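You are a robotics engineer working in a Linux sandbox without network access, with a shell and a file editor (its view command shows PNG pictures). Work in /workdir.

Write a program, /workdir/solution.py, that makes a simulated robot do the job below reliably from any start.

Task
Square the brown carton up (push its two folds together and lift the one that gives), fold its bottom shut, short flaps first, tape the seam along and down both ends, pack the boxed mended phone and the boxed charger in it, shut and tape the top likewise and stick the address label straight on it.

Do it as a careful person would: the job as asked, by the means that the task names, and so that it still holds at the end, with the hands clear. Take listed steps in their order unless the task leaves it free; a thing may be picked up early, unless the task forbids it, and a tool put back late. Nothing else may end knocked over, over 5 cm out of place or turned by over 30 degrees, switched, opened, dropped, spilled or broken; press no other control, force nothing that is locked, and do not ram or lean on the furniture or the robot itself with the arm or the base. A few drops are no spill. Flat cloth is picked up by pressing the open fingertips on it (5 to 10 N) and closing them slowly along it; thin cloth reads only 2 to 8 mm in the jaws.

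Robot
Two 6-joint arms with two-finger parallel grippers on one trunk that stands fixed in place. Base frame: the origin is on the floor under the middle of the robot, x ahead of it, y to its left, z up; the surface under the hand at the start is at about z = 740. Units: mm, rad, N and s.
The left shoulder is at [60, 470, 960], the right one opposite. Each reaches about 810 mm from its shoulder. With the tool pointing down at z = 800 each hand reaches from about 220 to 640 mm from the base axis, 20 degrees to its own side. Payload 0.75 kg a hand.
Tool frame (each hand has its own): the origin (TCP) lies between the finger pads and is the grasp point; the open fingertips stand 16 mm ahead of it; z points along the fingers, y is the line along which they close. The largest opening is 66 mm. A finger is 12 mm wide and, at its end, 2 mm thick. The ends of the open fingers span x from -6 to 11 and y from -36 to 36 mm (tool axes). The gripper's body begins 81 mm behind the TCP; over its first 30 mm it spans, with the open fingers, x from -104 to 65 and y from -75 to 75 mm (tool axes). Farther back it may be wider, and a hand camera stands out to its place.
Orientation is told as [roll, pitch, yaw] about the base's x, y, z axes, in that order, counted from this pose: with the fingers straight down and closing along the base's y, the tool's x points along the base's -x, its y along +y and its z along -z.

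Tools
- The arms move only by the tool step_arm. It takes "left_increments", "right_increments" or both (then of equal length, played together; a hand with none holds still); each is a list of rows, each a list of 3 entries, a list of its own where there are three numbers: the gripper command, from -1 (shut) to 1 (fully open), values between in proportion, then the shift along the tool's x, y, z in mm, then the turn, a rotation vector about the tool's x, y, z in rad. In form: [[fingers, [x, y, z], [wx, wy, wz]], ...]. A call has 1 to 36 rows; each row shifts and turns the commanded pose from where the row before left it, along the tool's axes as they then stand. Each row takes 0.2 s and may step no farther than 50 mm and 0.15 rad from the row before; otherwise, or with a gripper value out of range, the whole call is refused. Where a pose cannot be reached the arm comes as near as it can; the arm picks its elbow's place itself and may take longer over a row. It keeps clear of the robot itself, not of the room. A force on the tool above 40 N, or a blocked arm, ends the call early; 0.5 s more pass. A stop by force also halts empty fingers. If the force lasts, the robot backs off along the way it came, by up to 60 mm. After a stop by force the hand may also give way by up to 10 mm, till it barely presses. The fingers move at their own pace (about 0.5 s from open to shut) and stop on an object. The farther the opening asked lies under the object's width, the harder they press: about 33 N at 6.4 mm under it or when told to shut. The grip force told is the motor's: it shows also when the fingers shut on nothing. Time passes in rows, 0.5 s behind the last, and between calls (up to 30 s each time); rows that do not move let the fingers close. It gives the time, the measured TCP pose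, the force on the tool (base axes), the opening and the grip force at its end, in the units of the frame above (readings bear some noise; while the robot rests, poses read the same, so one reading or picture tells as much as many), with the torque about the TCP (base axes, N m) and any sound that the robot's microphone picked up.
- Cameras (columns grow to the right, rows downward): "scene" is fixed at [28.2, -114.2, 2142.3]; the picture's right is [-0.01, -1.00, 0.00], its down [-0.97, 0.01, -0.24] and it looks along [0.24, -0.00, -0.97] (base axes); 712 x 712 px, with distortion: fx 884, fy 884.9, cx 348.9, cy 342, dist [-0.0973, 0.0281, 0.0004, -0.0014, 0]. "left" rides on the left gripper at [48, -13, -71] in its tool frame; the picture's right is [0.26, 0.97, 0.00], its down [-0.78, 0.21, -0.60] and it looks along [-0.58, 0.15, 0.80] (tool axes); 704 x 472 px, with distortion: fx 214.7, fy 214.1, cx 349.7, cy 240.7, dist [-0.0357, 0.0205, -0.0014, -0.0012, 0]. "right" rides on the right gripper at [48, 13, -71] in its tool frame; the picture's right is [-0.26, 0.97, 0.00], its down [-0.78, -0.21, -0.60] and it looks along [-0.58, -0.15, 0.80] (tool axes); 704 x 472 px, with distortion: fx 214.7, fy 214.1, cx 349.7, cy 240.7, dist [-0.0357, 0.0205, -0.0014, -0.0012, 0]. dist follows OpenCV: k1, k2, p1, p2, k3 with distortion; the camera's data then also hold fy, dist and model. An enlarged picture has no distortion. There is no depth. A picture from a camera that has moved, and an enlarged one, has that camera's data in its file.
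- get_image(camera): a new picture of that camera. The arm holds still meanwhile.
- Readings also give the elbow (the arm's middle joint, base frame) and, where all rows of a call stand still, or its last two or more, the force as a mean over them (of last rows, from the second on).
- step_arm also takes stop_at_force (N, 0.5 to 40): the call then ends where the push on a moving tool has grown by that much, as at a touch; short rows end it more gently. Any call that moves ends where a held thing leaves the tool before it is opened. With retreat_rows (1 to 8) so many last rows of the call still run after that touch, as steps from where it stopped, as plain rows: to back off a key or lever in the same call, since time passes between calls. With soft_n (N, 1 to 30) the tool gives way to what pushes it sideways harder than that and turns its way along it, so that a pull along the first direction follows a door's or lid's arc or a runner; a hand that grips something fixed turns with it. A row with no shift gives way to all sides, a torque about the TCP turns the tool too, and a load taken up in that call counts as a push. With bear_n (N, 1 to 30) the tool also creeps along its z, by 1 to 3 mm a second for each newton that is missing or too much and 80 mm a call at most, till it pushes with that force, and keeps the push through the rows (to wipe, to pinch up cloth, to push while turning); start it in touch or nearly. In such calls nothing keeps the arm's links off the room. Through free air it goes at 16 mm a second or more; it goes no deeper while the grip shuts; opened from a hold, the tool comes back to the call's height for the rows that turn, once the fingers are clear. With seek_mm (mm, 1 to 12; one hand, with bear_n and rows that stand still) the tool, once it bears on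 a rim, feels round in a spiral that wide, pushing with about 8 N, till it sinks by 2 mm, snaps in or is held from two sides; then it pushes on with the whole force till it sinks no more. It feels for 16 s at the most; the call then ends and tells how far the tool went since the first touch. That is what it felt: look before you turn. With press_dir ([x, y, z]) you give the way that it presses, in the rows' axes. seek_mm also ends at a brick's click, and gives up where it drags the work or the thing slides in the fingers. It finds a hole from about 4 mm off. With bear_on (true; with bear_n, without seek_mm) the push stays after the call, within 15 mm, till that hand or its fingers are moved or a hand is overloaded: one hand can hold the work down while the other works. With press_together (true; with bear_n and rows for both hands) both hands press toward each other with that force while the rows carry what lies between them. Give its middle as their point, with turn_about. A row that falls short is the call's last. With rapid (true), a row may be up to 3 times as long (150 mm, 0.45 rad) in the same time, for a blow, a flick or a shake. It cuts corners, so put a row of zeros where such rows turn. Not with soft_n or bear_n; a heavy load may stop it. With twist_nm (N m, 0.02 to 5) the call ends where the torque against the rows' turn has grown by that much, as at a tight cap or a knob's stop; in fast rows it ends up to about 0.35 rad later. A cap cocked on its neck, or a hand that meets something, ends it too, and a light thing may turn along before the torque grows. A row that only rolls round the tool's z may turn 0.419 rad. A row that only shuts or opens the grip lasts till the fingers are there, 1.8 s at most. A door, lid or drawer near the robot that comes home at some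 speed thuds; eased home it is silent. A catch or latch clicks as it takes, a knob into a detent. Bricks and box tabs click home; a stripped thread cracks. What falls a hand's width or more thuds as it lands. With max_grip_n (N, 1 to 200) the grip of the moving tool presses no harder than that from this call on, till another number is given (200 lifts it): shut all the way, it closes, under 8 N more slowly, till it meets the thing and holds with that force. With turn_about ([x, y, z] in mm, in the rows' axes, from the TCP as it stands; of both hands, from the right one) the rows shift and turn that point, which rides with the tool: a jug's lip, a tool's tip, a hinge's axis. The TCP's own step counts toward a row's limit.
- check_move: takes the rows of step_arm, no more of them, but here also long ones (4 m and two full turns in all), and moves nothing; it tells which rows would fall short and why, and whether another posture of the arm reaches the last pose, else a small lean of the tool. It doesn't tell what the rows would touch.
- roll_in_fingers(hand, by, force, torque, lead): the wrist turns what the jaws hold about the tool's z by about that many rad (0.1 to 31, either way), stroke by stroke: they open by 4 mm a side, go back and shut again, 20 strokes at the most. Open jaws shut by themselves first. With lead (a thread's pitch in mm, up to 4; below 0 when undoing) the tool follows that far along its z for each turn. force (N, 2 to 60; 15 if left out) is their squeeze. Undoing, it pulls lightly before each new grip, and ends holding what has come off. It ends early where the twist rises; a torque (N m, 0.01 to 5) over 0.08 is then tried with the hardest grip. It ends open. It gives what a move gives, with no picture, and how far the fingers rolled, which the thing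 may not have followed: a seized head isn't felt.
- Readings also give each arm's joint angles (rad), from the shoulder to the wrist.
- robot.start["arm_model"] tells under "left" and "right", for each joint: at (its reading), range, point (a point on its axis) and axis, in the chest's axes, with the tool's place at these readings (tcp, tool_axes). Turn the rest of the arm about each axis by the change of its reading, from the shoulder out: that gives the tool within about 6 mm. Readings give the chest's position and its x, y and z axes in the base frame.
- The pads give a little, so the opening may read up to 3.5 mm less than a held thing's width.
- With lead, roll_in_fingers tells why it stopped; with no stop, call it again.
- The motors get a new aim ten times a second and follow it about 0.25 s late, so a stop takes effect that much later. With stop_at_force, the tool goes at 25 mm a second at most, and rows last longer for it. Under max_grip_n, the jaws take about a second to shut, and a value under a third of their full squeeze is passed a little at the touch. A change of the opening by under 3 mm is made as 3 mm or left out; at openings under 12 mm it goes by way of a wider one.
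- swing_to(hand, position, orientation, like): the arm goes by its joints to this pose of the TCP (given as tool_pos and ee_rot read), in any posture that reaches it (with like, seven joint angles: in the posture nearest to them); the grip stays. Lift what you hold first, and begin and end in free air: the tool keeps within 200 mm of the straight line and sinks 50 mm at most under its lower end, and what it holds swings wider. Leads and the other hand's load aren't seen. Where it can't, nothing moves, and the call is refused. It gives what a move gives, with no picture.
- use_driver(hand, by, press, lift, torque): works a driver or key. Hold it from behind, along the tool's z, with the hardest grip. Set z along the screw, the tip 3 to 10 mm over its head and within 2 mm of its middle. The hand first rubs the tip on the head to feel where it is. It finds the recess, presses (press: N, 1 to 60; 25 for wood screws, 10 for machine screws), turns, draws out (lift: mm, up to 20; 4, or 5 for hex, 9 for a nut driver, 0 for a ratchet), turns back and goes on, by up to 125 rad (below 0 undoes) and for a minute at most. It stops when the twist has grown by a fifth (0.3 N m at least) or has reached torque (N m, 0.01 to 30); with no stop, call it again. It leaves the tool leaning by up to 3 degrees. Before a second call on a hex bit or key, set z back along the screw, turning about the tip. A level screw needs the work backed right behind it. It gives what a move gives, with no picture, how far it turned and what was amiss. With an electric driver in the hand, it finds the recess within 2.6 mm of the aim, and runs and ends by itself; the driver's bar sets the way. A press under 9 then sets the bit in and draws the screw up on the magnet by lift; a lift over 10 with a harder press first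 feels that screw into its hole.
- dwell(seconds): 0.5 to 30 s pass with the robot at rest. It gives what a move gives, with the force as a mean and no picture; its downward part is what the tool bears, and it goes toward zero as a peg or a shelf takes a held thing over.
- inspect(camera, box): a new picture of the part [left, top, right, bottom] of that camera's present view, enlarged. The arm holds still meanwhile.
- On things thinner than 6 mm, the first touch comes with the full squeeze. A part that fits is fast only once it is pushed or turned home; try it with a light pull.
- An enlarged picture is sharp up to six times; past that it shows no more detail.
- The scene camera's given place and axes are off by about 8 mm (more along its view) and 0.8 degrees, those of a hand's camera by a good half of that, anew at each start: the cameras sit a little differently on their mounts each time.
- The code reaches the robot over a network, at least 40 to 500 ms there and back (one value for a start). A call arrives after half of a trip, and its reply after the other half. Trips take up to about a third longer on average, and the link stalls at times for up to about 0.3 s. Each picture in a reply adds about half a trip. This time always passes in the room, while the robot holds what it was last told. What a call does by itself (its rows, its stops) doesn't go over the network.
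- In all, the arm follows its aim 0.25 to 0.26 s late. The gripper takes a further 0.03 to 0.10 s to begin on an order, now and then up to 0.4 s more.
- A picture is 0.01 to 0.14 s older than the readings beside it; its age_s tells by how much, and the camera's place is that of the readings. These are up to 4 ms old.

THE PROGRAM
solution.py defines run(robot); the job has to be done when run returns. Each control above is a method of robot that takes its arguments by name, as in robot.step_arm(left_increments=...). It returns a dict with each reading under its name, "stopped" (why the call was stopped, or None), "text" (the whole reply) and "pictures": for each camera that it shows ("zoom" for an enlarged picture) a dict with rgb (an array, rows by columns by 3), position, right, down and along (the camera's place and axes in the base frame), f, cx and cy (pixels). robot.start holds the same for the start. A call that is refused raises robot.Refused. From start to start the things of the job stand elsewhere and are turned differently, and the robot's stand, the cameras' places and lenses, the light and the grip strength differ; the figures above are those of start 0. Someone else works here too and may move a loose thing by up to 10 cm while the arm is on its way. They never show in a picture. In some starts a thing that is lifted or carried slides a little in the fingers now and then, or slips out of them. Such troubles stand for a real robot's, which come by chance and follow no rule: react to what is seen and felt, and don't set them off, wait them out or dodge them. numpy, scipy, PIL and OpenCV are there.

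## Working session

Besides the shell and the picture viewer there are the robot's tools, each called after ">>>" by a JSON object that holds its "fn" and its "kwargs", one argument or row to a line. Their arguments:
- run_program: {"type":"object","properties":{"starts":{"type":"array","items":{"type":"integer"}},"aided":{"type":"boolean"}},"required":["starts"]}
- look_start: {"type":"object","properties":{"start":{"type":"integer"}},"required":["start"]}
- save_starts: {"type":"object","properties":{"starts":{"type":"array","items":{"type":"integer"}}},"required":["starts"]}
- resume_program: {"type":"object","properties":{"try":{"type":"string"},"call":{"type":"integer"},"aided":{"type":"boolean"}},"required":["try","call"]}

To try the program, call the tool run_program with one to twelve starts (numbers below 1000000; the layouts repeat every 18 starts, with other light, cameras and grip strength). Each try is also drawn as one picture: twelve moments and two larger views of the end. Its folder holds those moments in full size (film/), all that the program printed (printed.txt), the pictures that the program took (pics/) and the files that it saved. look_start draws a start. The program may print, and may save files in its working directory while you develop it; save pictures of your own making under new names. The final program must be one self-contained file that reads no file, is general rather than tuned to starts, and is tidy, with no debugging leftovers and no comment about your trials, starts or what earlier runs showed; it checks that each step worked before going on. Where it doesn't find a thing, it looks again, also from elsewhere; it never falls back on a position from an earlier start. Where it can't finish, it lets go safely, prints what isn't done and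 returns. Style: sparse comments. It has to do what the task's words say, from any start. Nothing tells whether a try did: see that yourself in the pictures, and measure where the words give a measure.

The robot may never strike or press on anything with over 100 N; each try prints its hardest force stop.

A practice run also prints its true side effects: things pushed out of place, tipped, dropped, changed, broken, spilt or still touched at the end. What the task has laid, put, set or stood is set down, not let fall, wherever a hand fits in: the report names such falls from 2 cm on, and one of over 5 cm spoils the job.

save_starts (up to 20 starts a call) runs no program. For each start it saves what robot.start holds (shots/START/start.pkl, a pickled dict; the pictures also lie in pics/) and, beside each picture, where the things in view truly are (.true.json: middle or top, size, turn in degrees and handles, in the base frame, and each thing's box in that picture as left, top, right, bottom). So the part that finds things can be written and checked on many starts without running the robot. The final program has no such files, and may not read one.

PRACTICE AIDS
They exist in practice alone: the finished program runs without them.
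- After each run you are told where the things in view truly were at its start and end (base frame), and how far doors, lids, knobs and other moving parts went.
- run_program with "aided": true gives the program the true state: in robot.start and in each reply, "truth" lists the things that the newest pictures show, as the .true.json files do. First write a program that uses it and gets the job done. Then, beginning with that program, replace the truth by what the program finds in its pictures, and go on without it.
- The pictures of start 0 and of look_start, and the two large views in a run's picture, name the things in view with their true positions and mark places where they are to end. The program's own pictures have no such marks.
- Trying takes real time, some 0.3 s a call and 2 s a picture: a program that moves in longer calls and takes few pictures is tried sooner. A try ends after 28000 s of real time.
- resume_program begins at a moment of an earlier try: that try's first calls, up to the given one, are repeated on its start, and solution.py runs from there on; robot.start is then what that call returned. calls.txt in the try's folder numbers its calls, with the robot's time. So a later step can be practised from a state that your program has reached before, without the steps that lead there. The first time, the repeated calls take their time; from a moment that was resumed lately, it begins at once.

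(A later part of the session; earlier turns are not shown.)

```bash
cd /workdir && sed -n '/STEP 19/,$p' runs/098_start33/log.txt | cut -c1-220 | head; grep -n "SEE held_gun" runs/098_start3[034]/log.txt | cut -c1-200; cat src/d_plan.py
```

```text
658 ==== STEP 19 put the tape gun back
661 SEE gun [698 -499 790] 164 n0 t-1 sc0.36 true[703 -498 789] 163 tilt90 7.8s
661 FAILED the right arm cannot reach [ 801. -530.  859.] reach:238<enter:482<lead_gun:2215<restore_gun:2203<<lambda>:1808<step:2556
664 SEE gun [695 -498 790] 163 n0 t-1 sc0.41 true[703 -498 789] 163 tilt90 7.4s
664 FAILED the right arm cannot reach [ 798. -530.  859.] reach:238<enter:482<lead_gun:2215<restore_gun:2203<<lambda>:1808<step:2556
667 SEE gun [695 -498 790] 163 n0 t-1 sc0.42 true[703 -498 789] 163 tilt90 7.1s
667 FAILED the right arm cannot reach [ 798. -530.  859.] reach:238<enter:482<lead_gun:2215<restore_gun:2203<<lambda>:1808<step:2556
670 SEE gun [695 -498 790] 163 n0 t-1 sc0.42 true[703 -498 789] 163 tilt90 7.4s
670 FAILED the right arm cannot reach [ 798. -530.  859.] reach:238<enter:482<lead_gun:2215<restore_gun:2203<<lambda>:1808<step:2556
673 SEE gun [695 -498 790] 163 n0 t-1 sc0.41 true[703 -498 789] 163 tilt90 7.4s
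runs/098_start30/log.txt:191:259 SEE held_gun [-2 0 -0 0 -1 -0] sc0.61 true[-5 4 -1 -0 1 -1] roller err[-8 -3 1] 0.4s
runs/098_start30/log.txt:195:264 SEE held_gun [-4 -0 -0 0 -0 0] sc0.58 true[-3 2 -1 -0 1 -0] roller err[-2 -3 -1] 0.4s
runs/098_start30/log.txt:197:266 SEE held_gun [-2 -0 -0 0 -1 0] sc0.59 true[-2 2 -1 -0 1 -0] roller err[-3 -3 0] 0.4s
runs/098_start30/log.txt:213:282 SEE held_gun [-9 0 -0 -0 0 -1] sc0.59 true[-9 2 -2 -0 2 -1] roller err[-3 -5 0] 0.4s
runs/098_start30/log.txt:247:316 SEE held_gun [-8 -0 -2 0 -1 0] sc0.66 true[-11 -2 -5 0 -0 -1] roller err[-4 0 0] 0.4s
runs/098_start30/log.txt:269:339 SEE held_gun [-12 -1 -1 0 -2 9] sc0.64 true[-14 0 -2 -0 -0 8] roller err[-5 -5 1] 0.4s
runs/098_start30/log.txt:277:347 SEE held_gun [-13 1 -0 -0 -3 -0] sc0.68 true[-19 0 -1 0 -2 -1] roller err[-6 -3 2] 0.4s
runs/098_start30/log.txt:456:531 SEE held_gun [-2 0 -1 0 -1 0] sc0.62 true[-5 4 -2 -0 0 -0] roller err[-6 -1 1] 0.4s
runs/098_start30/log.txt:461:537 SEE held_gun [-3 0 -1 -0 -1 -1] sc0.59 true[-3 2 -2 -0 1 -0] roller err[-2 -5 -0] 0.4s
runs/098_start30/log.txt:463:539 SEE held_gun [-5 -0 -1 0 -1 0] sc0.57 true[-5 1 -2 -0 0 -0] roller err[-2 -3 -0] 0.4s
runs/098_start30/log.txt:478:554 SEE held_gun [-9 0 -2 -0 1 -1] sc0.55 true[-9 2 -3 -0 2 -1] roller err[-3 -3 -1] 0.4s
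runs/098_start30/log.txt:512:588 SEE held_gun [-8 -0 -3 -0 0 -0] sc0.65 true[-11 -0 -6 -0 1 -0] roller err[-3 -0 1] 0.4s
runs/098_start33/log.txt:195:264 SEE held_gun [-2 0 -0 0 -0 0] sc0.65 true[-3 2 -0 -0 0 -1] roller err[-5 -1 -0] 0.4s
runs/098_start33/log.txt:198:268 SEE held_gun [-3 0 -1 -0 -1 -0] sc0.64 true[-2 1 -0 -0 0 -0] roller err[-2 -4 -0] 0.4s
runs/098_start33/log.txt:200:270 SEE held_gun [-1 -0 -1 0 -1 0] sc0.62 true[-3 1 -0 -0 0 -0] roller err[-2 -6 1] 0.4s
runs/098_start33/log.txt:214:284 SEE held_gun [-6 0 -1 -0 -0 -1] sc0.62 true[-6 1 -1 -0 1 -1] roller err[-1 -4 0] 0.4s
runs/098_start33/log.txt:247:317 SEE held_gun [-5 -0 -2 0 -1 0] sc0.65 true[-7 -1 -4 0 -0 -0] roller err[-3 1 0] 0.4s
runs/098_start33/log.txt:268:339 SEE held_gun [-7 -1 -1 0 -1 5] sc0.68 true[-9 1 -0 0 1 4] roller err[-5 -7 2] 0.4s
runs/098_start33/log.txt:276:347 SEE held_gun [-10 0 -1 -0 -2 -0] sc0.66 true[-13 2 -2 0 -1 -1] roller err[-2 -3 3] 0.4s
runs/098_start33/log.txt:453:529 SEE held_gun [-0 0 -0 0 1 0] sc0.65 true[-1 2 0 -0 3 -0] roller err[-5 -3 -0] 0.4s
runs/098_start33/log.txt:457:534 SEE held_gun [-2 -0 -1 -0 0 0] sc0.61 true[-1 -0 0 0 2 0] roller err[-1 -6 -1] 0.4s
runs/098_start33/log.txt:459:536 SEE held_gun [-1 0 -1 -0 1 0] sc0.61 true[0 1 0 -0 2 -0] roller err[-2 -6 -1] 0.4s
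runs/098_start33/log.txt:473:550 SEE held_gun [-3 0 -1 0 2 -1] sc0.63 true[-4 1 -1 -0 3 -1] roller err[-2 -6 1] 0.4s
runs/098_start33/log.txt:506:583 SEE held_gun [-2 -0 -2 -0 1 0] sc0.66 true[-4 -0 -4 -0 2 -0] roller err[-4 0 -1] 0.4s
runs/098_start34/log.txt:196:270 SEE held_gun [-5 0 -0 0 -0 1] sc0.65 true[-4 -2 -5 0 1 1] roller err[1 2 -0] 0.4s
runs/098_start34/log.txt:202:277 SEE held_gun [-6 0 -0 -0 -0 1] sc0.60 true[-6 -1 -5 0 1 0] roller err[-0 2 0] 0.3s
runs/098_start34/log.txt:204:279 SEE held_gun [-5 0 0 -0 -0 1] sc0.60 true[-5 -1 -5 0 0 0] roller err[-0 5 -0] 0.4s
runs/098_start34/log.txt:218:293 SEE held_gun [-8 0 0 0 0 -0] sc0.60 true[-8 -1 -5 -0 1 -1] roller err[-0 3 0] 0.4s
runs/098_start34/log.txt:252:327 SEE held_gun [-8 -0 -1 0 -1 1] sc0.61 true[-8 -1 -3 -0 -1 0] roller err[-2 2 -2] 0.4s
runs/098_start34/log.txt:270:346 SEE held_gun [-9 -1 0 0 -1 5] sc0.69 true[-8 -3 -5 -0 -1 4] roller err[2 4 -1] 0.4s
runs/098_start34/log.txt:481:589 SEE held_gun [-2 0 1 0 0 1] sc0.64 true[-2 -1 -4 0 1 0] roller err[1 4 -0] 0.4s
runs/098_start34/log.txt:486:595 SEE held_gun [-3 0 1 0 0 1] sc0.60 true[-3 -1 -5 0 1 0] roller err[1 4 0] 0.4s
runs/098_start34/log.txt:488:597 SEE held_gun [-3 0 1 0 0 0] sc0.61 true[-3 -1 -5 0 1 0] roller err[1 3 -0] 0.4s
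runs/098_start34/log.txt:502:611 SEE held_gun [-7 0 0 0 1 -0] sc0.60 true[-7 -1 -5 -0 2 -0] roller err[1 3 -0] 0.4s
runs/098_start34/log.txt:535:644 SEE held_gun [-7 -0 0 0 0 0] sc0.57 true[-5 -1 -3 0 1 0] roller err[3 1 -1] 0.4s
runs/098_start34/log.txt:554:664 SEE held_gun [-10 -1 1 -0 0 4] sc0.67 true[-9 -3 -5 0 1 4] roller err[3 3 -0] 0.4s
runs/098_start34/log.txt:562:672 SEE held_gun [-12 0 0 -0 0 0] sc0.63 true[-6 -0 -1 0 1 0] roller err[5 3 1] 0.4s


# ---------------------------------------------------------------- planning

Layout = namedtuple('Layout', 'flat items gun label boxes front clutter')
Spots = namedtuple('Spots', 'flat stood bottom taped flipped pack top')
SPLAYED, SHUT, LABEL_ASIDE, LABEL_SKEWS = (-20, -20), (90, 90), 28, (0, -10, -20)
ALL_GRASPS = [(way_round, tilt) for tilt in (12, 25, 38) for way_round in (0, 180)]
PLAIN_GRASPS = ALL_GRASPS[:2]
PREFERRED = Spots(Lying(365, -120, -90, 2), Standing(380, -110, -90, RIM_ON_FLAPS), Standing(375, -150, 2, RIM_ON_FLAPS),
                  Standing(375, -150, 2, RIM_ON_FLAPS, SHUT, SHUT), Standing(380, -110, 0, RIM_UPRIGHT),
                  Standing(340, 0, -90, RIM_UPRIGHT, longs=SPLAYED), Standing(385, -150, 1, RIM_UPRIGHT))


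def shortfall(value, wanted, unit_):
    return (np.maximum(wanted - value, 0) / unit_) ** 2


class Planner:
    """Chooses where on the table each stage is done, so that the hands reach it and keep off things."""

    def __init__(self, rig, layout):
        self.arm, self.layout = rig.arm, layout
        self.boxes = dict(layout.boxes, platform=PLATFORM, **gun_boxes(layout.gun))
        self.swept, self.room = [], None

    def way(self, side, way, load=None, skip=(), more=(), room=20):
        """The cost of a hand's way: little room in the joints, or little room to things."""
        arm = self.arm[side]
        q = max(arm.along(way), key=lambda q: joint_margin(q).min())
        balls = arm.balls(q, way[0].grip, load).reshape(-1, 4)
        self.swept.append(balls)
        boxes = [box for name, box in self.boxes.items() if name not in skip] + list(more)
        return shortfall(joint_margin(q).min(), 0.25, 0.08) + shortfall(gaps_to(boxes, balls), room, 8).sum()

    def ways(self, pairs):
        return sum(self.way(side, way) for side, way in zip(SIDES, zip(*pairs)))

    def bodies(self, hulls):
        balls = np.vstack([outline(hull) for hull in hulls])
        self.swept.append(balls)
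        return shortfall(gaps_to(self.boxes.values(), balls), 20, 6).sum()

    def rests(self, carton, overhang):
        near = outline(carton.hull(), 999)[:, 0].min()
        return self.bodies([carton.hull()]) + shortfall(near, self.layout.front - overhang, 8)

    def choose(self, options, cost, liking=0.3):
        """The cheapest option, with a liking for the early ones, and its cost."""
        mark = len(self.swept)
        best = options[np.argmin([cost(option) + liking * k for k, option in enumerate(options)])]
        del self.swept[mark:]
        return best, cost(best)

    def drag_grasp(self, flat, goal):
        return self.choose([(az, tilt, mount) for tilt, az, mount in product((33, 20, 45), (-70, -50, -90, -20, 0), (1, -1))],
                           lambda grasp: self.ways([drag_poses(flat.towards(goal, t), grasp) for t in (0, 0.5, 1)]), 0.05)

    def fold_mount(self, flat):
        return self.choose((1, -1), lambda mount: self.ways([fold_poses(flat, *k, mount) for k in [(2, -20, 28, 12)] + RAISING[3::3]]))

    def swivel_mount(self, side, carton, goal, flap):
        return self.choose((1, -1), lambda mount: self.way(side, [swivel_pose(carton, goal, flap, mount, t, 60 * (t in (0, 1)))[0]
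                                                                  for t in np.linspace(0, 1, 5)]))

    def label_skew(self, carton):
        label, place = self.layout.label, carton.at(0, LABEL_ASIDE, CARD)
        costs = [self.way('left', [label_pose(label.p, label.R[:, 0], skew, *k, 0) for k in ((-30, 50, 30), (15, 0, 15))], skip=FEEDER_BOXES)
                 + self.way('left', [label_pose(place, carton.u, skew, *k, 24, -0.6) for k in ((15, 70), (15, 5), (-30, 30))])
                 + abs(skew) / 40 for skew in LABEL_SKEWS]
        return LABEL_SKEWS[np.argmin(costs)], min(costs)

    def squaring(self, flat):
        slide = [self.layout.flat.towards(flat, t) for t in (0.5, 1)]
        return (self.fold_mount(flat)[1] + self.rests(flat, 35) + self.bodies([k.hull() for k in slide]) / 4
                + self.way('right', [top_pose(flat, 100, 10, 12, 1), top_pose(flat, 100, 10, 12), top_pose(flat, 131, 8)]))

    def standing(self, flat, stood):
        poses, hulls = standing_way(flat._replace(angle=90), stood)
        return self.ways(poses) + self.bodies(hulls[3:-2:2])

    def shorts(self, carton):
        return self.ways([short_poses(carton, *k) for k in ((0, 60, 35), (0, -12, 20), (90,), (170,))]) + self.rests(carton, 10)

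    def swivel(self, side, carton, goal, flap):
        hulls = [swivel_pose(carton, goal, flap, 1, t)[1] for t in np.linspace(0, 1, 7)[1:-1]]
        near = min(outline(hull, 999)[:, 0].min() for hull in hulls)
        return self.swivel_mount(side, carton, goal, flap)[1] + self.bodies(hulls) + shortfall(near, self.layout.front - 40, 8)

    def sealing(self, carton):
        way = [roller_pose(carton, SQUARE_HOLD, *k, yaw=-1) for k in TAPING]
        stretch = max(norm((pose.p - SHOULDER['right'])[:2]) for pose in way)
        return (self.ways([long_poses(carton, *k) for k in ((-20, 55, 45), (0, -12, 20), (90,))]) + self.rests(carton, 30)
                + self.way('left', [hold_pose(carton, 58), hold_pose(carton), hold_pose(carton, aside=True)])
                + self.way('right', way, gun_balls(), skip=GUN_BOXES) + shortfall(-stretch, -585, 7))

    def flipping(self, taped, flipped):
        poses, hulls = flipping_way(taped, flipped)
        return (self.ways(poses) + self.bodies(hulls[3:-2:2]) + self.rests(flipped._replace(longs=SPLAYED), 10)
                + self.ways([splay_poses(flipped, *k) for k in SPLAYING[::3]]))

    def packing(self, carton):
        way = [item_grasp(Box(carton.at(*k), turn(Z, carton.az + 90), ITEMS['phone'] / 2), *PLAIN_GRASPS[0])[0]
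               for k in ((-18, 0, 115), (38, 0, -70))]
        return (self.shorts(carton) + self.way('left', way, skip=ITEMS)
                + sum(self.grasp(name, self.boxes[name], [carton.hull()])[1] for name in ITEMS if name in self.boxes))

    def labelling(self, carton):
        return self.sealing(carton) + self.label_skew(carton)[1] + self.way('right', [dab_pose(carton, a, LABEL_ASIDE, 40) for a in (-40, 40)])

    def packed(self, stage):
        """A stage's cost when the items no longer lie on the table."""
        def cost(*spots):
            boxes, self.boxes = self.boxes, {name: box for name, box in self.boxes.items() if name not in ITEMS}
            total, self.boxes = stage(*spots), boxes
            return total
        return cost

    def stages(self):
        """Each stage's cost, with the spots that it depends on."""
        return [(self.squaring, 0), (self.standing, 0, 1), (self.shorts, 1), (lambda a, b: self.swivel('right', a, b, 0), 1, 2),
                (self.sealing, 2), (lambda a, b: a.off(b) / 20, 2, 3), (self.flipping, 3, 4),
                (lambda a, b: self.swivel('left', a._replace(longs=SPLAYED), b.facing(90), 1), 4, 5),
                (self.packing, 5), (self.packed(lambda a, b: self.swivel('left', a.facing(90), b, 1)), 5, 6),
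                (self.packed(self.labelling), 6)]

    def improve(self, spots, steps, span):
        spots, known = list(spots), {}

        def cost(k, spot):
            trial = spots[:k] + [spot] + spots[k + 1:]
            total = (spot.off(PREFERRED[k]) / 100) ** 2 + ((spot.az - PREFERRED[k].az) / 15) ** 2
            for i, (stage, *needs) in enumerate(self.stages()):
                if k in needs:
                    key = (i, *[trial[n] for n in needs])
                    if key not in known:
                        known[key] = stage(*key[1:])
                    total += known[key]
            self.swept.clear()
            return total

        for step, k in product(steps, range(len(spots))):
            spot, offsets = spots[k], np.arange(-span, span + 1) * step
            spot = min([spot._replace(x=spot.x + dx, y=spot.y + dy) for dx in (0, step, -step) for dy in offsets], key=lambda s: cost(k, s))
            spots[k] = min([spot._replace(az=spot.az + d) for d in (0, 2.5, -2.5)], key=lambda s: cost(k, s))
        return Spots(*spots)

    def grasp(self, name, item, more, options=PLAIN_GRASPS):
        def cost(option):
            pose = item_grasp(item, *option)[0]
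            return (self.way('left', [moved(pose, Z * 70), pose], skip=[name], more=more, room=10)
                    + 0.5 * (1 + pose.R[:, 0] @ heading(-20)))
        return self.choose(options, cost)

    def pulling(self, name, item, hull):
        """A fingertip's way that drags the item to where the fingers have room to take it."""
        others = [box for other, box in self.boxes.items() if other != name] + [hull]

        def way(shift):
            top = item.centre + Z * item.half[2] - unit(shift) * 6
            return self.choose([nudging_way('left', top, shift, *k) for k in product((15, 0, 28), (1, -1))],
                               lambda way: self.way('left', way, skip=[name], more=[hull], room=10))

        def cost(shift):
            midway, place = (item._replace(centre=item.centre + shift * t) for t in (0.5, 1))
            gaps = np.r_[gaps_to(others, outline(midway, 15)), gaps_to(others, outline(place, 15)) - 8, gaps_to([place], self.layout.clutter) + 8]
            return way(shift)[1] + shortfall(gaps, 0, 4).sum() + self.grasp(name, place, [hull])[1]
        return way(self.choose([heading(az) * far for far in (25, 45, 70) for az in range(0, 360, 30)], cost, 0.02)[0])[0]

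    def parking(self, name, item, carton):
        """Where an item is out of the work's way; where it lies, if that will do."""
        others = [box for other, box in self.boxes.items() if other != name]
        if gaps_to([item], self.room)[0] > 12 and self.grasp(name, item, [carton.hull()])[1] < 3:
            return item
        best = np.inf, None
        places = [item._replace(centre=vec(x, y, item.centre[2]), R=turn(Z, az))
                  for x, y, az in product(range(210, 560, 15), range(60, 480, 15), (0, -30, -60, -90, 30, 60))]
        for place in sorted(places, key=lambda place: norm(place.centre - item.centre)):
            cost = norm(place.centre - item.centre) / 100
            if cost > best[0]:
                break
            needs = [place._replace(half=half) for half in (place.half + 7, vec(25, 50, place.half[2]))]
            if gaps_to(needs, self.layout.clutter).min() > 2:
                cost += shortfall(gaps_to(others, np.vstack([outline(box, 15) for box in needs])), 15, 6).sum()
                if cost < best[0]:
                    cost += shortfall(gaps_to([place], self.room)[0], 20, 12)
                if cost < best[0]:
                    best = min(best, (cost + self.grasp(name, place, [carton.hull()])[1], place), key=lambda k: k[0])
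        if best[1] is None:
            raise Failed(f'no room to set the {name} aside')
        return best[1]

    def gun_way(self, way, hull, load=None):
        strain = max(self.arm['right'].strain(q).max() for q in self.arm['right'].along(way))
        return self.way('right', way, load, GUN_BOXES, [hull], 10) + shortfall(-strain, -12, 0.3)

    def gun_room(self, balls, hull):
        return shortfall(gaps_to([hull] + [box for name, box in self.boxes.items() if name not in GUN_BOXES], balls), 0, 8).sum()

    def liftable(self, gun, hull):
        costs = [self.gun_way(lift_way(place), hull, gun_balls()) for place in (gun, self.layout.gun)]
        return gun.R[2, 2] > 0.5 and costs[0] < costs[1] + 3

    def homing(self, gun, hull):
        def cost(way):
            hanging = np.array([(*pose.p - Z * down, radius) for pose in way[3:10] for down, radius in ((150, 75), (240, 40))])
            return self.gun_way(way, hull) + self.gun_room(hanging, hull) / 3
        return self.choose([homing_way(gun, self.layout.gun, mount, tilt, detour)
                            for tilt, detour, mount in product((0, 20, -20), (0, 1), (1, -1))], cost, 0.1)

    def tipping(self, gun, hull):
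        """The hand's way that tips the gun off its edge, onto its plate if there is room for that."""
        def way(side):
            return self.choose([tipping_way(gun, side, *k) for k in product((20, 35, 5), (1, -1))], lambda way: self.gun_way(way, hull))

        def cost(side):
            return way(side)[1] + self.gun_room(gun_balls(gun) * (1, 1, 0, 1) + (*Z * (TABLE + 29) + side * 75, 0), hull)
        return way(self.choose([-gun.R[:, 2], gun.R[:, 2]], cost, 1)[0])[0]

    def dragging(self, gun, hull):
        """A fingertip's way that drags the gun to where its handle can be taken."""
        def way(shift):
            return self.choose([nudging_way('right', gun.p + gun.R @ ROLL + Z * 28, shift, *k) for k in product((15, 25, 38), (1, -1))],
                               lambda way: self.gun_way(way, hull))

        def cost(shift):
            swept = np.vstack([gun_balls(gun._replace(p=gun.p + shift * t)) for t in (0.33, 0.67, 1)])
            return way(shift)[1] + self.gun_room(swept, hull) + self.homing(gun._replace(p=gun.p + shift), hull)[1]
        return way(self.choose([heading(az) * far for far in (80, 160, 240, 320) for az in range(0, 360, 30)], cost, 0.03)[0])[0]

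    def arrange(self):
        """The carton's spots, and the items' places meanwhile."""
        spots = self.improve(self.improve(PREFERRED, (40, 40), 4), (20, 20, 10), 1)
        for stage, *needs in self.stages()[:9]:
            stage(*[spots[n] for n in needs])
        room = np.vstack(self.swept)
        self.room = room[room[:, 2] - room[:, 3] < TABLE + 80]
        for name in ('phone', 'charger'):
            self.boxes[name] = self.parking(name, self.layout.items[name], spots.pack)
        spots = self.improve(spots, (10, 10, 10), 1)
        return spots, {name: self.boxes.pop(name) for name in ITEMS}
```

```bash
cd /workdir && cat src/f_sight.py
```

```text
# ------------------------------------------------------------------- sight

def carton_boxes(middle, u, v, angle, upper, lower):
    """Walls and flaps as slabs; the flaps' angles go -u, +u, -v, +v."""
    up, boxes = np.cross(u, v), []
    w = u * cos_sin(angle)[0] + v * cos_sin(angle)[1]
    side = np.cross(w, up)
    walls = [(u * HALF_LONG * s, side * s, w, HALF_WIDE, CARD) for s in (-1, 1)] + [(w * HALF_WIDE * s, v * s, u, HALF_LONG, 0) for s in (-1, 1)]
    for (offset, out, along, half, drop), *angles in zip(walls, upper, lower):
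        centre = middle + offset + out * CARD / 2
        boxes.append(Box(centre, np.array([along, out, up]).T, vec(half + 1.5, CARD / 2, HALF_HIGH - drop)))
        for end, (c, s) in zip((up, -up), map(cos_sin, angles)):
            d = end * c - out * s
            boxes.append(Box(centre + end * (HALF_HIGH - drop) + d * 38, np.array([along, out * c + end * s, d]).T,
                             vec(half - 3, CARD / 2, 38)))
    return boxes


def lying_shape(carton):
    c, s = np.multiply(cos_sin(carton.angle), HALF_WIDE)
    return Shape(carton_boxes(carton.at(c, 0, CARD + s), carton.u, Z, carton.angle, [0] * 4, [0] * 4))


def standing_shape(carton):
    tape = [Box(carton.at(0, 0, 3.2), turn(Z, carton.az), vec(HALF_LONG, 24, 0.6))] * (carton.longs == SHUT)
    return Shape(tape + carton_boxes(carton.at(0, 0, -HALF_HIGH), carton.u, carton.v, 90 - carton.skew,
                                     carton.shorts + carton.longs, [90 * (carton.level == RIM_UPRIGHT)] * 4))


def rims(gun, *arcs):
    return np.vstack([arc(gun.p + gun.R @ (centre + Z * z), gun.R, *rest) for centre, z, *rest in arcs])


def drum_lines(gun, centre, radius, count):
    """The outline of a drum that lies on its round side, as seen from above."""
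    n = gun.R[:, 2]
    rim = gun.p + gun.R @ centre + radius * np.array([lean(across(n), a) for a in np.linspace(90, 270, count)])
    return polyline(np.vstack([rim + n * 25, rim[::-1] - n * 25, rim[:1] + n * 25]))


def gun_shape(gun):
    if gun.R[2, 2] > 0.5:
        lines = [rims(gun, (ROLL, 25, 54.5, 24), (ROLL, 25, 38.4, 18), (ROLL, 25, 36.8, 18), (ROLL, 28, 14.5, 8), (ROLLER, 27, 12.5, 7))]
    elif gun.R[2, 2] < -0.5:
        lines = [polyline(gun.p + PLATE @ gun.R.T), rims(gun, (ROLL, -25, 54.5, 10, 20, 160))]
    else:
        lines = [drum_lines(gun, ROLL, 54.5, 8), drum_lines(gun, ROLLER, 12.5, 3)]
    return Shape([Box(gun.p + gun.R @ vec(65.7, 0.5, 0), gun.R, vec(64.5, 10.8, 16.5))], np.vstack(lines))


def held_gun_shape(gun):
    """What the camera of the hand that holds it makes out."""
    gun = gun._replace(p=gun.p + gun.R @ SEEN_AHEAD)
    return Shape([], np.vstack([rectangle(gun.p + gun.R @ vec(64, 0, 13.4), *(gun.R[:, :2] * (64, 11)).T),
                                rims(gun, (ROLL, 24, 54.7, 12, 175, 365), (ROLL, 24, 37.8, 10, 175, 365),
                                     (ROLL, 28.6, 14.4, 5, 175, 365), (ROLLER, 25.6, 12.3, 4, -100, 100))]))


def rectangle(centre, along, aside):
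    return polyline(centre + vec((1, 1), (1, -1), (-1, -1), (-1, 1), (1, 1)) @ [along, aside])


def label_lines(label):
    return rectangle(label.p, *(label.R[:, :2] * LABEL / 2).T)


def hanging_label_shape(arm, skew, along, aside, twist, droop, roll):
    up = arm.R[:, 1] * np.sign(arm.R[2, 1])
    d = turn(up, twist - skew) @ arm.R[:, 2]
    side = turn(d, roll) @ np.cross(up, d)
    spine = [arm.p + arm.R[:, 2] * TIP + d * (along - 15) + side * aside]
    for bend in (0, 0.45, 0.75, 0.92, 1):
        spine.append(spine[-1] + turn(side, droop * bend) @ d * LABEL[0] / 5)
    left, right = (spine + side * LABEL[1] * k for k in (0.5, -0.5))
    return Shape([], polyline(np.vstack([left, right[::-1], left[:1]])))


def feeder_shape(label):
    return Shape([], np.vstack([label_lines(label), rectangle(label.p + label.R @ vec(30, 0, -2), *(label.R[:, :2] * (54.5, 59.3)).T)[[0, 1, 3]]]))


def leaflet_shape(leaflet):
    return Shape([], rectangle(leaflet.p + leaflet.R[:, 2] * 152.5, leaflet.R[:, 1] * 211, leaflet.R[:, 2] * 152.5))


# x holds a thing's x, y and azimuth and what else gives its shape; make turns these into the thing.
Model = namedtuple('Model', 'name make shape x spread level')


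def carton_model(carton):
    if isinstance(carton, Lying):
        return Model('carton', Lying, lying_shape, carton, (6, 6, 2, 4), carton.hull().centre[2])

    def make(x, y, az, skew, *flaps):
        return Standing(x, y, az, carton.level, flaps[:2] or SHUT, flaps[2:] or SHUT, skew)
    loose = (carton.shorts + carton.longs) * (carton.longs != SHUT)
    return Model('carton', make, standing_shape, (*carton[:3], carton.skew, *loose), [6, 6, 2, 2] + [6] * len(loose), carton.level)


def item_models(name, guess, base):
    """The item on either of its long faces."""
    def model(half):
        return Model(name, lambda x, y, az: Box(vec(x, y, base + half[2]), turn(Z, az), half), lambda box: Shape([box]),
                     placing(*guess[:2]), (5, 5, 3), base + 2 * half[2])
    half = ITEMS[name] / 2
    return [model(half) for half in sorted([half, half[[0, 2, 1]]], key=lambda half: norm(half - guess.half))]


def gun_model(guess, Q, height, spot):
    level = TABLE + height + Q[2] @ (spot - ROLL)

    def make(x, y, az):
        return Frame(vec(x, y, level) - turn(Z, az) @ Q @ spot, turn(Z, az) @ Q)
    return Model('gun', make, gun_shape, placing(guess.p + guess.R @ spot, guess.R), (5, 5, 2), level + 20)


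def label_model(place, height, shape):
    return Model('label', lambda x, y, az: Frame(vec(x, y, height), turn(Z, az)), shape, place, (5, 5, 2), height)


def feeder_model(place):
    return label_model(place, TABLE + LABEL_HEIGHT, feeder_shape)


def leaflet_model(place):
    def make(x, y, az):
        return Frame(vec(x, y, TABLE), turn(Z, az) @ turn(Y, 29))
    return Model('leaflet', make, leaflet_shape, place, (6, 6, 2), TABLE + 60)


def placing(p, R):
    return (*p[:2], azimuth(R[:, 0]))


def fitted(model, picture, x=None, **options):
    return refine(picture, lambda *x: model.shape(model.make(*x)), model.x if x is None else x, model.spread, **options)


# A thing's tones less the table's, weighted like this, come to about FULL_COLOUR unless it glares.
COLOURS = {'phone': vec(0, -1.5, -1.5), 'charger': vec(0, -3, 3), 'gun': vec(0, 2, -2)}
OWN_BOXES = {'gun': GUN_BOXES, 'label': FEEDER_BOXES}
SURE, LIKELY, FULL_COLOUR = 0.55, 0.36, 2.0
CORE = np.array(list(product(np.linspace(-0.9, 0.9, 12), (-0.6, 0, 0.6), (-0.6, 0, 0.6))))
SEEN_AHEAD = vec(5.5, 0, 0)


class Sight:
    """Finds things in pictures, and sees how the work has come out."""

    def __init__(self, rig):
        self.rig, self.eyes = rig, Eyes(rig)
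        self.table, self.found, self.doubted = {}, {}, {}
        self.last = self.near = None

    def edges(self, view, *names):
        """A view's edges, with the arms and all but the named things in the way."""
        skip = [box for name in names for box in OWN_BOXES.get(name, [name])]
        return Edges(view, [box for name, box in dict(self.rig.boxes, carton=self.rig.hull).items() if name not in skip],
                     np.vstack([arm.balls(arm.q) for arm in self.rig.arm.values()]))

    def close_up(self, model, x, whole=None):
        points = segments(model.shape(model.make(*x))).reshape(-1, 3)
        self.near = self.edges(self.eyes.zoom((points.min(0) + points.max(0)) / 2, 250, whole), model.name)
        return self.near

    def glance(self, camera, *names):
        picture = self.edges(self.eyes.picture(camera), *names)
        points = grid(vec(410, -130, TABLE), (110, 280), 10)
        if picture.sees(points).sum() > 100:
            self.table[camera] = np.median(picture.at(points[picture.sees(points)]), 0)
        return picture

    def glances(self, model):
        """The scene camera's view, and then a hand's from above one place after another."""
        yield self.glance('scene', model.name)
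        for x, y in [model.x[:2]] + [(400, y) for y in (250, 20, -230, -480)]:
            side, point = SIDES[int(y < 0)], vec(np.clip(x, 300, 600), y, TABLE)
            out = heading(azimuth(point - SHOULDER[side]))
            along = lean(out, np.interp(norm(point - SHOULDER[side]), (450, 750), (5, 35)))
            with suppress(Failed):
                self.rig.park(SIDES[side == 'left'])
                self.rig.enter(side, [Pose(point - along * 270, hand(along, across(out), out), 1.0)])
                yield self.glance(side, model.name)

    def colour(self, name, picture, points):
        """How strongly the thing's colour shows at each point."""
        table = self.table.get(picture.view.camera, self.table['scene'])
        return (picture.at(points) - table) @ COLOURS[name] * picture.sees(points)

    def fit(self, model, picture, x=None):
        """A model's fit; it counts for less where the thing's colour is weak."""
        fit = fitted(model, picture, x)
        if model.name not in COLOURS:
            return fit
        box = model.shape(model.make(*fit.x)).boxes[0]
        points = box.centre + CORE * box.half @ box.R.T
        share = (self.colour(model.name, picture, points).sum() / FULL_COLOUR + 1) / (picture.sees(points).sum() + 1)
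        return fit._replace(score=fit.score * np.clip(share, 0, 1) ** 0.5)

    def patches(self, model, picture, reach):
        """Sets of places within reach where the thing may be: around the peaks of its colour, if it has one."""
        points = grid(vec(*model.x[:2], model.level), reach)
        if model.name not in COLOURS:
            return [points.reshape(-1, 3)]
        colour, patches = cv2.blur(self.colour(model.name, picture, points), (5, 5)), []
        while colour.max() > 0.7 and len(patches) < 7:
            mask = cv2.dilate((colour > 0.65 * colour.max()).astype(np.uint8), np.ones((7, 7)))
            labels = cv2.connectedComponents(mask)[1]
            patch = labels == labels.flat[colour.argmax()]
            patches.append(points[patch])
            colour[patch] = 0
        return patches

    def likeliest(self, models, picture, patches, turns):
        """Models and their fits, the best first."""
        found = []
        for model in models:
            def shape(*x):
                return model.shape(model.make(*x, *model.x[3:]))
            starts = [x for places in patches(model) for x in search(picture, shape, places, model.x[2] + turns)]
            found += [(model, self.fit(model, picture, (*x, *model.x[3:]))) for x in [model.x[:3]] + starts]
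        return sorted(found, key=lambda k: -k[1].score)

    def find(self, models, reach, turns):
        """The thing as one of its models has it: where it is expected, or else wherever it is seen."""
        fit = self.fit(models[0], self.close_up(models[0], models[0].x))
        if fit.score > SURE:
            return self.keep(models[0], fit)
        for picture in self.glances(models[0]):
            found = self.likeliest(models, picture, lambda model: self.patches(model, picture, reach), turns)[:3]
            near = self.close_up(found[0][0], found[0][1].x, picture.view)
            model, fit = max([(model, self.fit(model, near, fit.x)) for model, fit in found], key=lambda k: k[1].score)
            if fit.score > LIKELY:
                return self.keep(model, fit)
        raise Failed(f'the {model.name} was not found')

    def keep(self, model, fit):
        self.found[model.name] = model._replace(x=fit.x), fit.score
        return model.make(*fit.x)

    def survey(self):
        rig = self.rig
        self.eyes.calibrate()
        self.glance('scene')
        leaflet = self.find([leaflet_model((650, -200, 0))], (180, 220), np.arange(-12, 13, 2))
        rig.boxes['leaflet'] = Box(leaflet.p + leaflet.R @ vec(22, 0, 153), leaflet.R, vec(24, 212, 154))
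        label = self.label(Frame(vec(550, 150, TABLE), np.eye(3)))
        rig.boxes.update(feeder_boxes(label))
        fixed = dict(rig.boxes)
        items = {name: self.item(name, Box(vec(400, 150, TABLE), np.eye(3), size / 2)) for name, size in ITEMS.items()}
        gun = self.gun(Frame(vec(250, -500, TABLE), np.eye(3)), GUN_RESTS[:1])
        rig.boxes.update(items, **gun_boxes(gun))
        flat = self.last = self.find([carton_model(Lying(400, -100, -90, 2))], (190, 220), np.arange(-39, 40, 3))
        rig.park()
        return Layout(flat, items, gun, label, fixed, *self.bare_table(items))

    def bare_table(self, items):
        """The table's front edge, and the points where it is not seen to be bare."""
        picture, points = self.glance('scene'), grid(vec(400, 100, TABLE), (300, 500))
        tone = picture.at(points) - self.table['scene']
        taken = ~picture.sees(points) | (tone[..., 0] < -0.25) & (tone[..., 1] + tone[..., 2] < -0.25) | (tone[..., 0] < -0.8)
        taken &= ~hidden(points, picture.view.c, [box._replace(half=box.half + 5) for box in items.values()])
        taken = cv2.morphologyEx(taken.astype(np.uint8), cv2.MORPH_OPEN, np.ones((3, 3))) > 0
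        kept = cv2.erode(taken.astype(np.uint8), np.ones((3, 3))) == 0
        kept[::3, ::3] = True
        clutter = points[taken & kept]
        return np.median(points[taken.argmin(0), 0, 0]), np.c_[clutter, np.zeros(len(clutter))]

    def carton(self, guess):
        """The carton, which is near the guess unless a step has left it as it was before."""
        lying = isinstance(self.last, Lying)
        states = [guess, self.last] + ([self.last._replace(angle=30)] if lying else [])
        carton = self.find([carton_model(state) for state in dict.fromkeys(states)], 130, np.arange(-88, 92, 4))
        model = carton_model(carton)
        best = fitted(model, self.near)
        hinges = [(0, 45, 93)] * 2 + [(-20, 0, 25, 53)] * 2
        for k, angles in [(3, range(2, 115, 16))] if isinstance(carton, Lying) else zip(range(4, len(best.x)), hinges):
            for angle in angles:
                if abs(best.x[k] - angle) > 15:
                    other = fitted(model, self.near, np.r_[best.x[:k], angle, best.x[k + 1:]], rounds=((8, 1.5), (5, 0.9)))
                    best = other if other.score > best.score + 0.03 and other.weight > best.weight else best
        self.last = self.keep(model, best)
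        return self.last

    def item(self, name, guess):
        return self.find(item_models(name, guess, TABLE), (350, 600), np.arange(0, 180, 6))

    def gun(self, guess, rests=GUN_RESTS):
        return self.find([gun_model(guess, *rest) for rest in rests], (500, 500), np.arange(0, 360, 3))

    def label(self, guess):
        return self.find([feeder_model(placing(*guess))], (200, 300), np.arange(-50, 51, 5))

    def confirm(self, name, *sides):
        """Fails if the thing is no longer seen where it was found, unless that doubt has just proved idle."""
        model, score = self.found[name]
        if norm(self.doubted.pop(name, np.inf) - model.x[:2]) < 5:
            return
        for camera in ('scene',) + sides:
            fit = fitted(model, self.close_up(model, model.x) if camera == 'scene' else self.glance(camera, name))
            if fit.score > 0.55 * score and norm(fit.x[:2] - model.x[:2]) < 7:
                return
        self.doubted[name] = model.x[:2]
        raise Failed(f'the {name} may have been moved')

    def in_hand(self, side, held, shape, spread):
        """A held thing's frame in the tool's axes, as that hand's camera sees it."""
        arm, view = self.rig.arm[side], self.eyes.picture(side)
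        coarse, fine = Edges(view.reduced(4)), Edges(view.reduced(2))

        def make(*x):
            R = from_rotvec(np.radians(x[3:]))
            return Frame(R @ held.p + x[:3], R @ held.R)

        def seen(*x):
            p, R = make(*x)
            return shape(Frame(arm.p + arm.R @ p, arm.R @ R))

        best = Fit(np.zeros(6), 0.2)
        for dx, dz, pitch in product((0, -12, 12), (0, 12), (0, -10, 10)):
            start = vec(dx, 0, dz, 0, pitch, 0)
            x = refine(coarse, seen, start, spread, rounds=((10, 1.5), (5, 0.8)), length=10).x
            fit = refine(fine, seen, x, spread, rounds=((6, 1.2), (4, 0.8)), length=7, guess=start)
            best = fit if fit.score > best.score + 0.03 else best
        return make(*best.x * (vec(*spread) > 2))

    def held_item(self, held, half):
        return self.in_hand('left', held, lambda item: Shape([Box(*item, half - 0.5)]), (6, 2, 6, 4, 5, 2))

    def held_gun(self, held):
        return self.in_hand('right', held, held_gun_shape, (6, 2, 6, 1, 4, 5))

    def held_label(self, skew):
        """How far the label has slid along and aside in the left fingers, and has turned there."""
        arm = self.rig.arm['left']
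        picture = Edges(self.eyes.zoom(arm.p + arm.R[:, 2] * 50, 170))
        fit = max([refine(picture, lambda *x: hanging_label_shape(arm, skew, *x), (along, aside, twist, 23, -1), (5, 5, 4, 4, 1.5))
                   for along, aside, twist in product((2, 12), (0, -10, 10), (-1, -11, 9))], key=lambda fit: fit.score)
        return fit.x[:3] if fit.score > 0.45 else None

    def inside(self, name, carton):
        """Where the item lies in the open carton, if it does."""
        picture = Edges(self.near.view, standing_shape(carton).boxes)
        points = grid(vec(carton.x, carton.y, FLOOR + ITEMS[name][2]), (105, 70), 4, turn(Z, carton.az))
        points = points[picture.sees(points)]
        card = np.median(picture.at(points), 0)

        def stands_out(points):  # by its colour or its glare
            tone = picture.at(points) - card
            return (tone @ COLOURS[name] > 0.7) | (tone[:, 0] > 0.5)

        points = points[stands_out(points)]
        if len(points) * 16 < 0.3 * ITEMS[name][:2].prod():
            return None
        models = item_models(name, Box(points.mean(0), np.eye(3), ITEMS[name] / 2), FLOOR)
        item = self.keep(*self.likeliest(models, picture, lambda _: [points], np.arange(0, 180, 6))[0])
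        core = item.centre + CORE * item.half @ item.R.T
        return item if stands_out(core[picture.sees(core)]).mean() > 0.85 else None

    def taped(self, carton):
        """Whether the seam differs in tone from the card beside it all along."""
        tone = self.near.at(grid(carton.at(0, 0, CARD), (100, 45), 5, turn(Z, carton.az)))[::4]
        return norm(np.median(tone[:, 6:13], 1) - np.median(tone[:, [0, 1, 2, -3, -2, -1]], 1)).min() > 0.06

    def label_at(self, centre, az):
        """The azimuth of a label that lies near there, if one does."""
        model = label_model((*centre[:2], az), centre[2], lambda label: Shape([], label_lines(label)))
        picture = self.close_up(model, model.x)
        starts = search(picture, lambda *x: model.shape(model.make(*x)), grid(centre, 30, 3).reshape(-1, 3), az + np.arange(-21, 22, 3))
        fit = max([fitted(model, picture, x) for x in [model.x] + starts], key=lambda fit: fit.score)
        return fit.x[2] if fit.score > 0.5 else None
```

```bash
cd /workdir && cat src/e_fit.py; cat dev/off2.py; grep -n "SEE gun" runs/098_start30/log.txt | cut -c1-150
```

```text
# ----------------------------------------------- fitting shapes to pictures

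CORNERS = np.array(list(product((-1, 1), repeat=3)))
EDGES = np.array([(i, j) for i in range(8) for j in range(i) if i ^ j in (1, 2, 4)])

FAINT = 0.012

Shape = namedtuple('Shape', 'boxes lines', defaults=(np.zeros((0, 2, 3)),))
Fit = namedtuple('Fit', 'x score weight', defaults=(0,))  # the edges' support: its mean, and its sum beyond chance


def segments(shape):
    return np.vstack([shape.lines] + [(box.centre + CORNERS * box.half @ box.R.T)[EDGES] for box in shape.boxes])


def polyline(points):
    return np.stack([points[:-1], points[1:]], 1)


def arc(centre, R, radius, count, first=0, last=360):
    return polyline(centre + np.array([heading(a) for a in np.linspace(first, last, count + 1)]) * radius @ R.T)


def hidden(points, eye, boxes, balls=()):
    """Which points lie behind boxes or balls."""
    out = np.zeros(points.shape[:-1], bool)
    for box in boxes:
        t = np.array([side * (box.half - 0.4) - (points - box.centre) @ box.R for side in (-1, 1)]) / ((eye - points) @ box.R + 1e-9)
        out |= np.maximum(t.min(0).max(-1), 0) < np.minimum(t.max(0).min(-1), 1)
    rays, far = unit(points - eye), norm(points - eye)
    for *centre, radius in balls:
        along = rays @ (centre - eye)
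        out |= norm(centre - eye) ** 2 - along ** 2 + (along - np.clip(along, 0, far)) ** 2 < radius ** 2
    return out


def tones(rgb):
    """Brightness and two colour differences, all independent of the light's strength."""
    r, g, b = np.moveaxis(np.log(cv2.GaussianBlur(rgb.astype(np.float32), (0, 0), 0.7) + 15), -1, 0)
    return np.dstack([(r + g + b) / 3, 2 * (r - g), 1.2 * (g - b)])


def sample(image, pixels):
    flat = pixels.reshape(-1, 2).astype(np.float32)
    padded = np.vstack([flat, np.zeros((-len(flat) % 1000, 2), np.float32)]).reshape(-1, 1000, 2)
    values = cv2.remap(image, padded, None, cv2.INTER_LINEAR).reshape(padded.shape[0] * 1000, -1)
    return values[:len(flat)].reshape(pixels.shape[:-1] + (-1,))


class Edges:
    """The edges in a view, but for those behind the given boxes and balls."""

    def __init__(self, view, boxes=(), balls=()):
        self.view, self.image = view, tones(view.rgb)
        self.boxes, self.balls = list(boxes), [ball for ball in balls if norm(ball[:3] - view.c) > ball[3] + 5]

    def sees(self, points, boxes=()):
        return self.view.inside(self.view.project(points), 4) & ~hidden(points, self.view.c, self.boxes + list(boxes), self.balls)

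    def at(self, points):
        return sample(self.image, self.view.project(points))

    def pieces(self, shape, length):
        """The shape's edges in short pieces: the segment and the stretch of it for each one that is in view."""
        lines = segments(shape)
        counts = np.round(norm(lines[:, 1] - lines[:, 0]) / length + 0.1).astype(int)
        index = np.repeat(np.arange(len(lines)), counts)
        t = (np.concatenate([np.arange(n) for n in counts])[:, None] + np.linspace(0.1, 0.9, 9)) / counts[index, None]
        points = on_lines(lines, index, t[:, ::4])
        pixels = self.view.project(points)
        seen = self.sees(points, shape.boxes).all(1) & (norm(pixels[:, 2] - pixels[:, 0]) > 4)
        if len(shape.boxes) > 1:
            seen &= (gaps_to(shape.boxes, np.c_[points[:, 1], np.zeros(len(t))][:, None]) < 0.5).sum(1) < 2
        return index[seen], t[seen]

    def peaks(self, pixels, normals, reach):
        """Offsets and strengths of the edges that run along each piece."""
        offsets = np.arange(-16, 17)
        profile = sample(self.image, pixels[:, :, None] + normals[:, None, None] * offsets[:, None]).mean(1)
        slope = norm(profile[:, 2:] - profile[:, :-2]) / 2
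        before, here, after = slope[:, :-2], slope[:, 1:-1], slope[:, 2:]
        faint = FAINT ** 2 + (3 * np.percentile(slope, 30, axis=1, keepdims=True)) ** 2
        strength = (here > before) * (here >= after) * (abs(offsets[2:-2]) <= reach) * here ** 2 / (here ** 2 + faint)
        places = offsets[2:-2] + np.clip((after - before) / (4 * here - 2 * after - 2 * before + 1e-9), -0.5, 0.5)
        best = np.argsort(-strength, 1)[:, :8]
        return np.take_along_axis(places, best, 1), np.take_along_axis(strength, best, 1)

    def linearised(self, shapes, index, t, reach):
        """Per piece: how it shifts from the first shape to the others, and the edges near it."""
        pixels = self.view.project(on_lines(segments(shapes[0]), index, t))
        normals = unit(pixels[:, -1] - pixels[:, 0]) @ [[0, 1], [-1, 0]]
        shifts = [((self.view.project(on_lines(segments(shape), index, t[:, 4:5]))[:, 0] - pixels[:, 4]) * normals).sum(1)
                  for shape in shapes[1:]]
        return np.array(shifts).reshape(-1, len(index)).T, *self.peaks(pixels, normals, reach)

    def directions(self, centre):
        """Each pixel's nearby edges as a vector of twice their angle; none where a level is hidden."""
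        scale, level = self.view.f[0] / norm(self.view.c - centre), grid(centre, 450, 6)
        dy, dx = np.gradient(cv2.GaussianBlur(self.image, (0, 0), 1), axis=(0, 1))
        energy = cv2.GaussianBlur((dx * dx + dy * dy).sum(-1), (0, 0), 3) + (FAINT / 2) ** 2
        for pixel in self.view.project(level[hidden(level, self.view.c, self.boxes, self.balls)]).astype(int):
            cv2.circle(energy, pixel.tolist(), int(16 * scale + 1), 1e9, -1)
        return cv2.GaussianBlur(np.dstack([(dx * dx - dy * dy).sum(-1), 2 * (dx * dy).sum(-1)]) / energy[..., None], (0, 0), 2.5 * scale)


def on_lines(lines, index, t):
    return lines[index, None, 0] + (lines[index, None, 1] - lines[index, None, 0]) * t[..., None]


def refine(picture, shape, x, spread, rounds=((14, 2.5), (8, 1.5), (5, 0.9)), length=12, guess=None):
    """The parameters near x at which the shape's edges best lie on those of the picture."""
    random, spread = np.random.default_rng(0), vec(*spread)
    x, guess = vec(*x), vec(*x if guess is None else guess)
    for reach, width in rounds:
        shapes = [shape(*x + dx) for dx in np.vstack([0 * x, np.diag(spread * 0.05)])]
        index, t = picture.pieces(shapes[0], length)
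        if not len(index):
            return Fit(x, 0)
        J, places, strengths = picture.linearised(shapes, index, t, reach)
        offsets = np.arange(-4 * reach - 4, 4 * reach + 5) / 4
        table = (strengths[..., None] * np.exp(-0.5 * ((offsets - places[..., None]) / width) ** 2)).max(1)
        table[:, [0, -1]] = 0

        def support(steps):
            columns = np.clip(np.rint((steps @ J.T / 0.05 - offsets[0]) * 4).astype(int), 0, len(offsets) - 1)
            return table[np.arange(len(J)), columns].sum(-1)

        step, scatter = 0 * x, np.eye(len(x)) * min(1, reach / 10) ** 2
        for _ in range(9):
            steps = np.vstack([step, random.multivariate_normal(step, scatter, 500)])
            gain = support(steps) - 0.5 * ((steps + (x - guess) / spread) ** 2).sum(1)
            best = steps[np.argsort(-gain)[:40]]
            step, scatter = best[0], np.cov(best.T) * 1.2 + np.eye(len(x)) * 1e-5
        x = x + step * spread
    return Fit(x, support(step) / (len(J) + 6), support(step) - 0.2 * len(J))


def grid(centre, reach, step=5, axes=np.eye(3)):
    """Level points around a centre, as far as reach along the first two axes."""
    i, j = np.meshgrid(*[np.arange(-(k // step), k // step + 1) * step for k in np.broadcast_to(reach, 2)], indexing='ij')
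    return centre + i[..., None] * axes[:, 0] + j[..., None] * axes[:, 1]


def search(picture, shape, places, azimuths, count=4):
    """The likeliest x, y and azimuth for a shape that keeps its form."""
    view, centre = picture.view, np.median(places, 0)
    field = picture.directions(centre)
    found = []
    for az in azimuths:
        placed = shape(*centre[:2], az)
        index, t = picture.pieces(placed, 12)
        if len(index) > 10:
            ends = on_lines(segments(placed), index, t[:, 3:6:2])[::len(index) // 100 + 1]
            dx, dy = unit(np.diff(view.project(ends), axis=1)[:, 0]).T
            along = sample(field, view.project(ends.mean(1) + (places - centre)[:, None])) * np.c_[dy * dy - dx * dx, -2 * dx * dy]
            scores = along.sum(2).mean(1)
            found += [(scores[k], *places[k, :2], az) for k in np.argsort(-scores)[:25]]
    out = []
    for _, *x in sorted(found, reverse=True):
        if len(out) < count and all(norm((vec(*x) - other) * (1, 1, 1.5)) > 18 for other in out):
            out.append(x)
    return out
exec(open('rec.py').read())
def crop(v,centre,half,n=712):
    reach=min(half*v.f[0]/norm(centre-v.c),v.size.min()/2-1);m=np.clip(v.project(centre),reach,v.size-reach);d=unit(np.r_[(m-v.middle)/v.f,1])
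    w=View.__new__(View);w.__dict__.update(v.__dict__);k=n/2/reach;w.f=v.f*k;w.middle=(v.middle-m)*k+n/2;w.size=vec(n,n)
    w.rgb=cv2.warpAffine(v.rgb,np.array([[k,0,n/2-m[0]*k],[0,k,n/2-m[1]*k]]),(n,n),flags=cv2.INTER_CUBIC);return w
class FakeEyes:
    def __init__(s,views): s.views=views;s.n=0
    def calibrate(s): pass
    def picture(s,camera):
        c=[v for v in s.views if v.camera==camera]
        return min(c,key=lambda v:v.f[0]) if camera=='scene' else c[-1]
    def zoom(s,centre,half,whole=None):
        s.n+=1;c=[v for v in s.views if v.camera=='scene' and v.inside(v.project(centre+vec((1,1,0),(1,-1,0),(-1,1,0),(-1,-1,0))*half*.55)).all()]
        v=max(c,key=lambda v:v.f[0]) if c else s.picture('scene');return crop(v,centre,half)
class FakeRig:
    def __init__(s,arm): s.arm,s.boxes,s.hull=arm,{'platform':PLATFORM},TABLE_TOP
    def park(s,*a): pass
    def enter(s,*a): print('  [elsewhere]',end='');raise Failed()
def sight(r):
    s=Sight.__new__(Sight);s.rig=FakeRig(r['arm']);s.eyes=FakeEyes(r['views']);s.table={};s.found={};s.doubted={};s.last=None;return s
SC=[]
_f=fitted
def fitted(m,p,x=None,**o):
    f=_f(m,p,x,**o);SC.append((m,[p],f));return f
178:244 SEE gun [437 -573 769] 9 n1 t0 sc0.73 true[444 -571 769] 10 tilt0 0.1s
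288:357 SEE gun [435 -572 769] 10 n1 t0 sc0.71 true[442 -570 769] 10 tilt0 0.1s
442:515 SEE gun [435 -572 769] 10 n1 t0 sc0.70 true[442 -570 769] 10 tilt0 0.1s
582:665 SEE gun [477 -562 766] -165 n-1 t0 sc0.39 true[483 -559 767] -165 tilt176 4.7s
594:681 SEE gun [418 -577 769] 11 n1 t0 sc0.74 true[425 -575 769] 11 tilt0 3.4s
```

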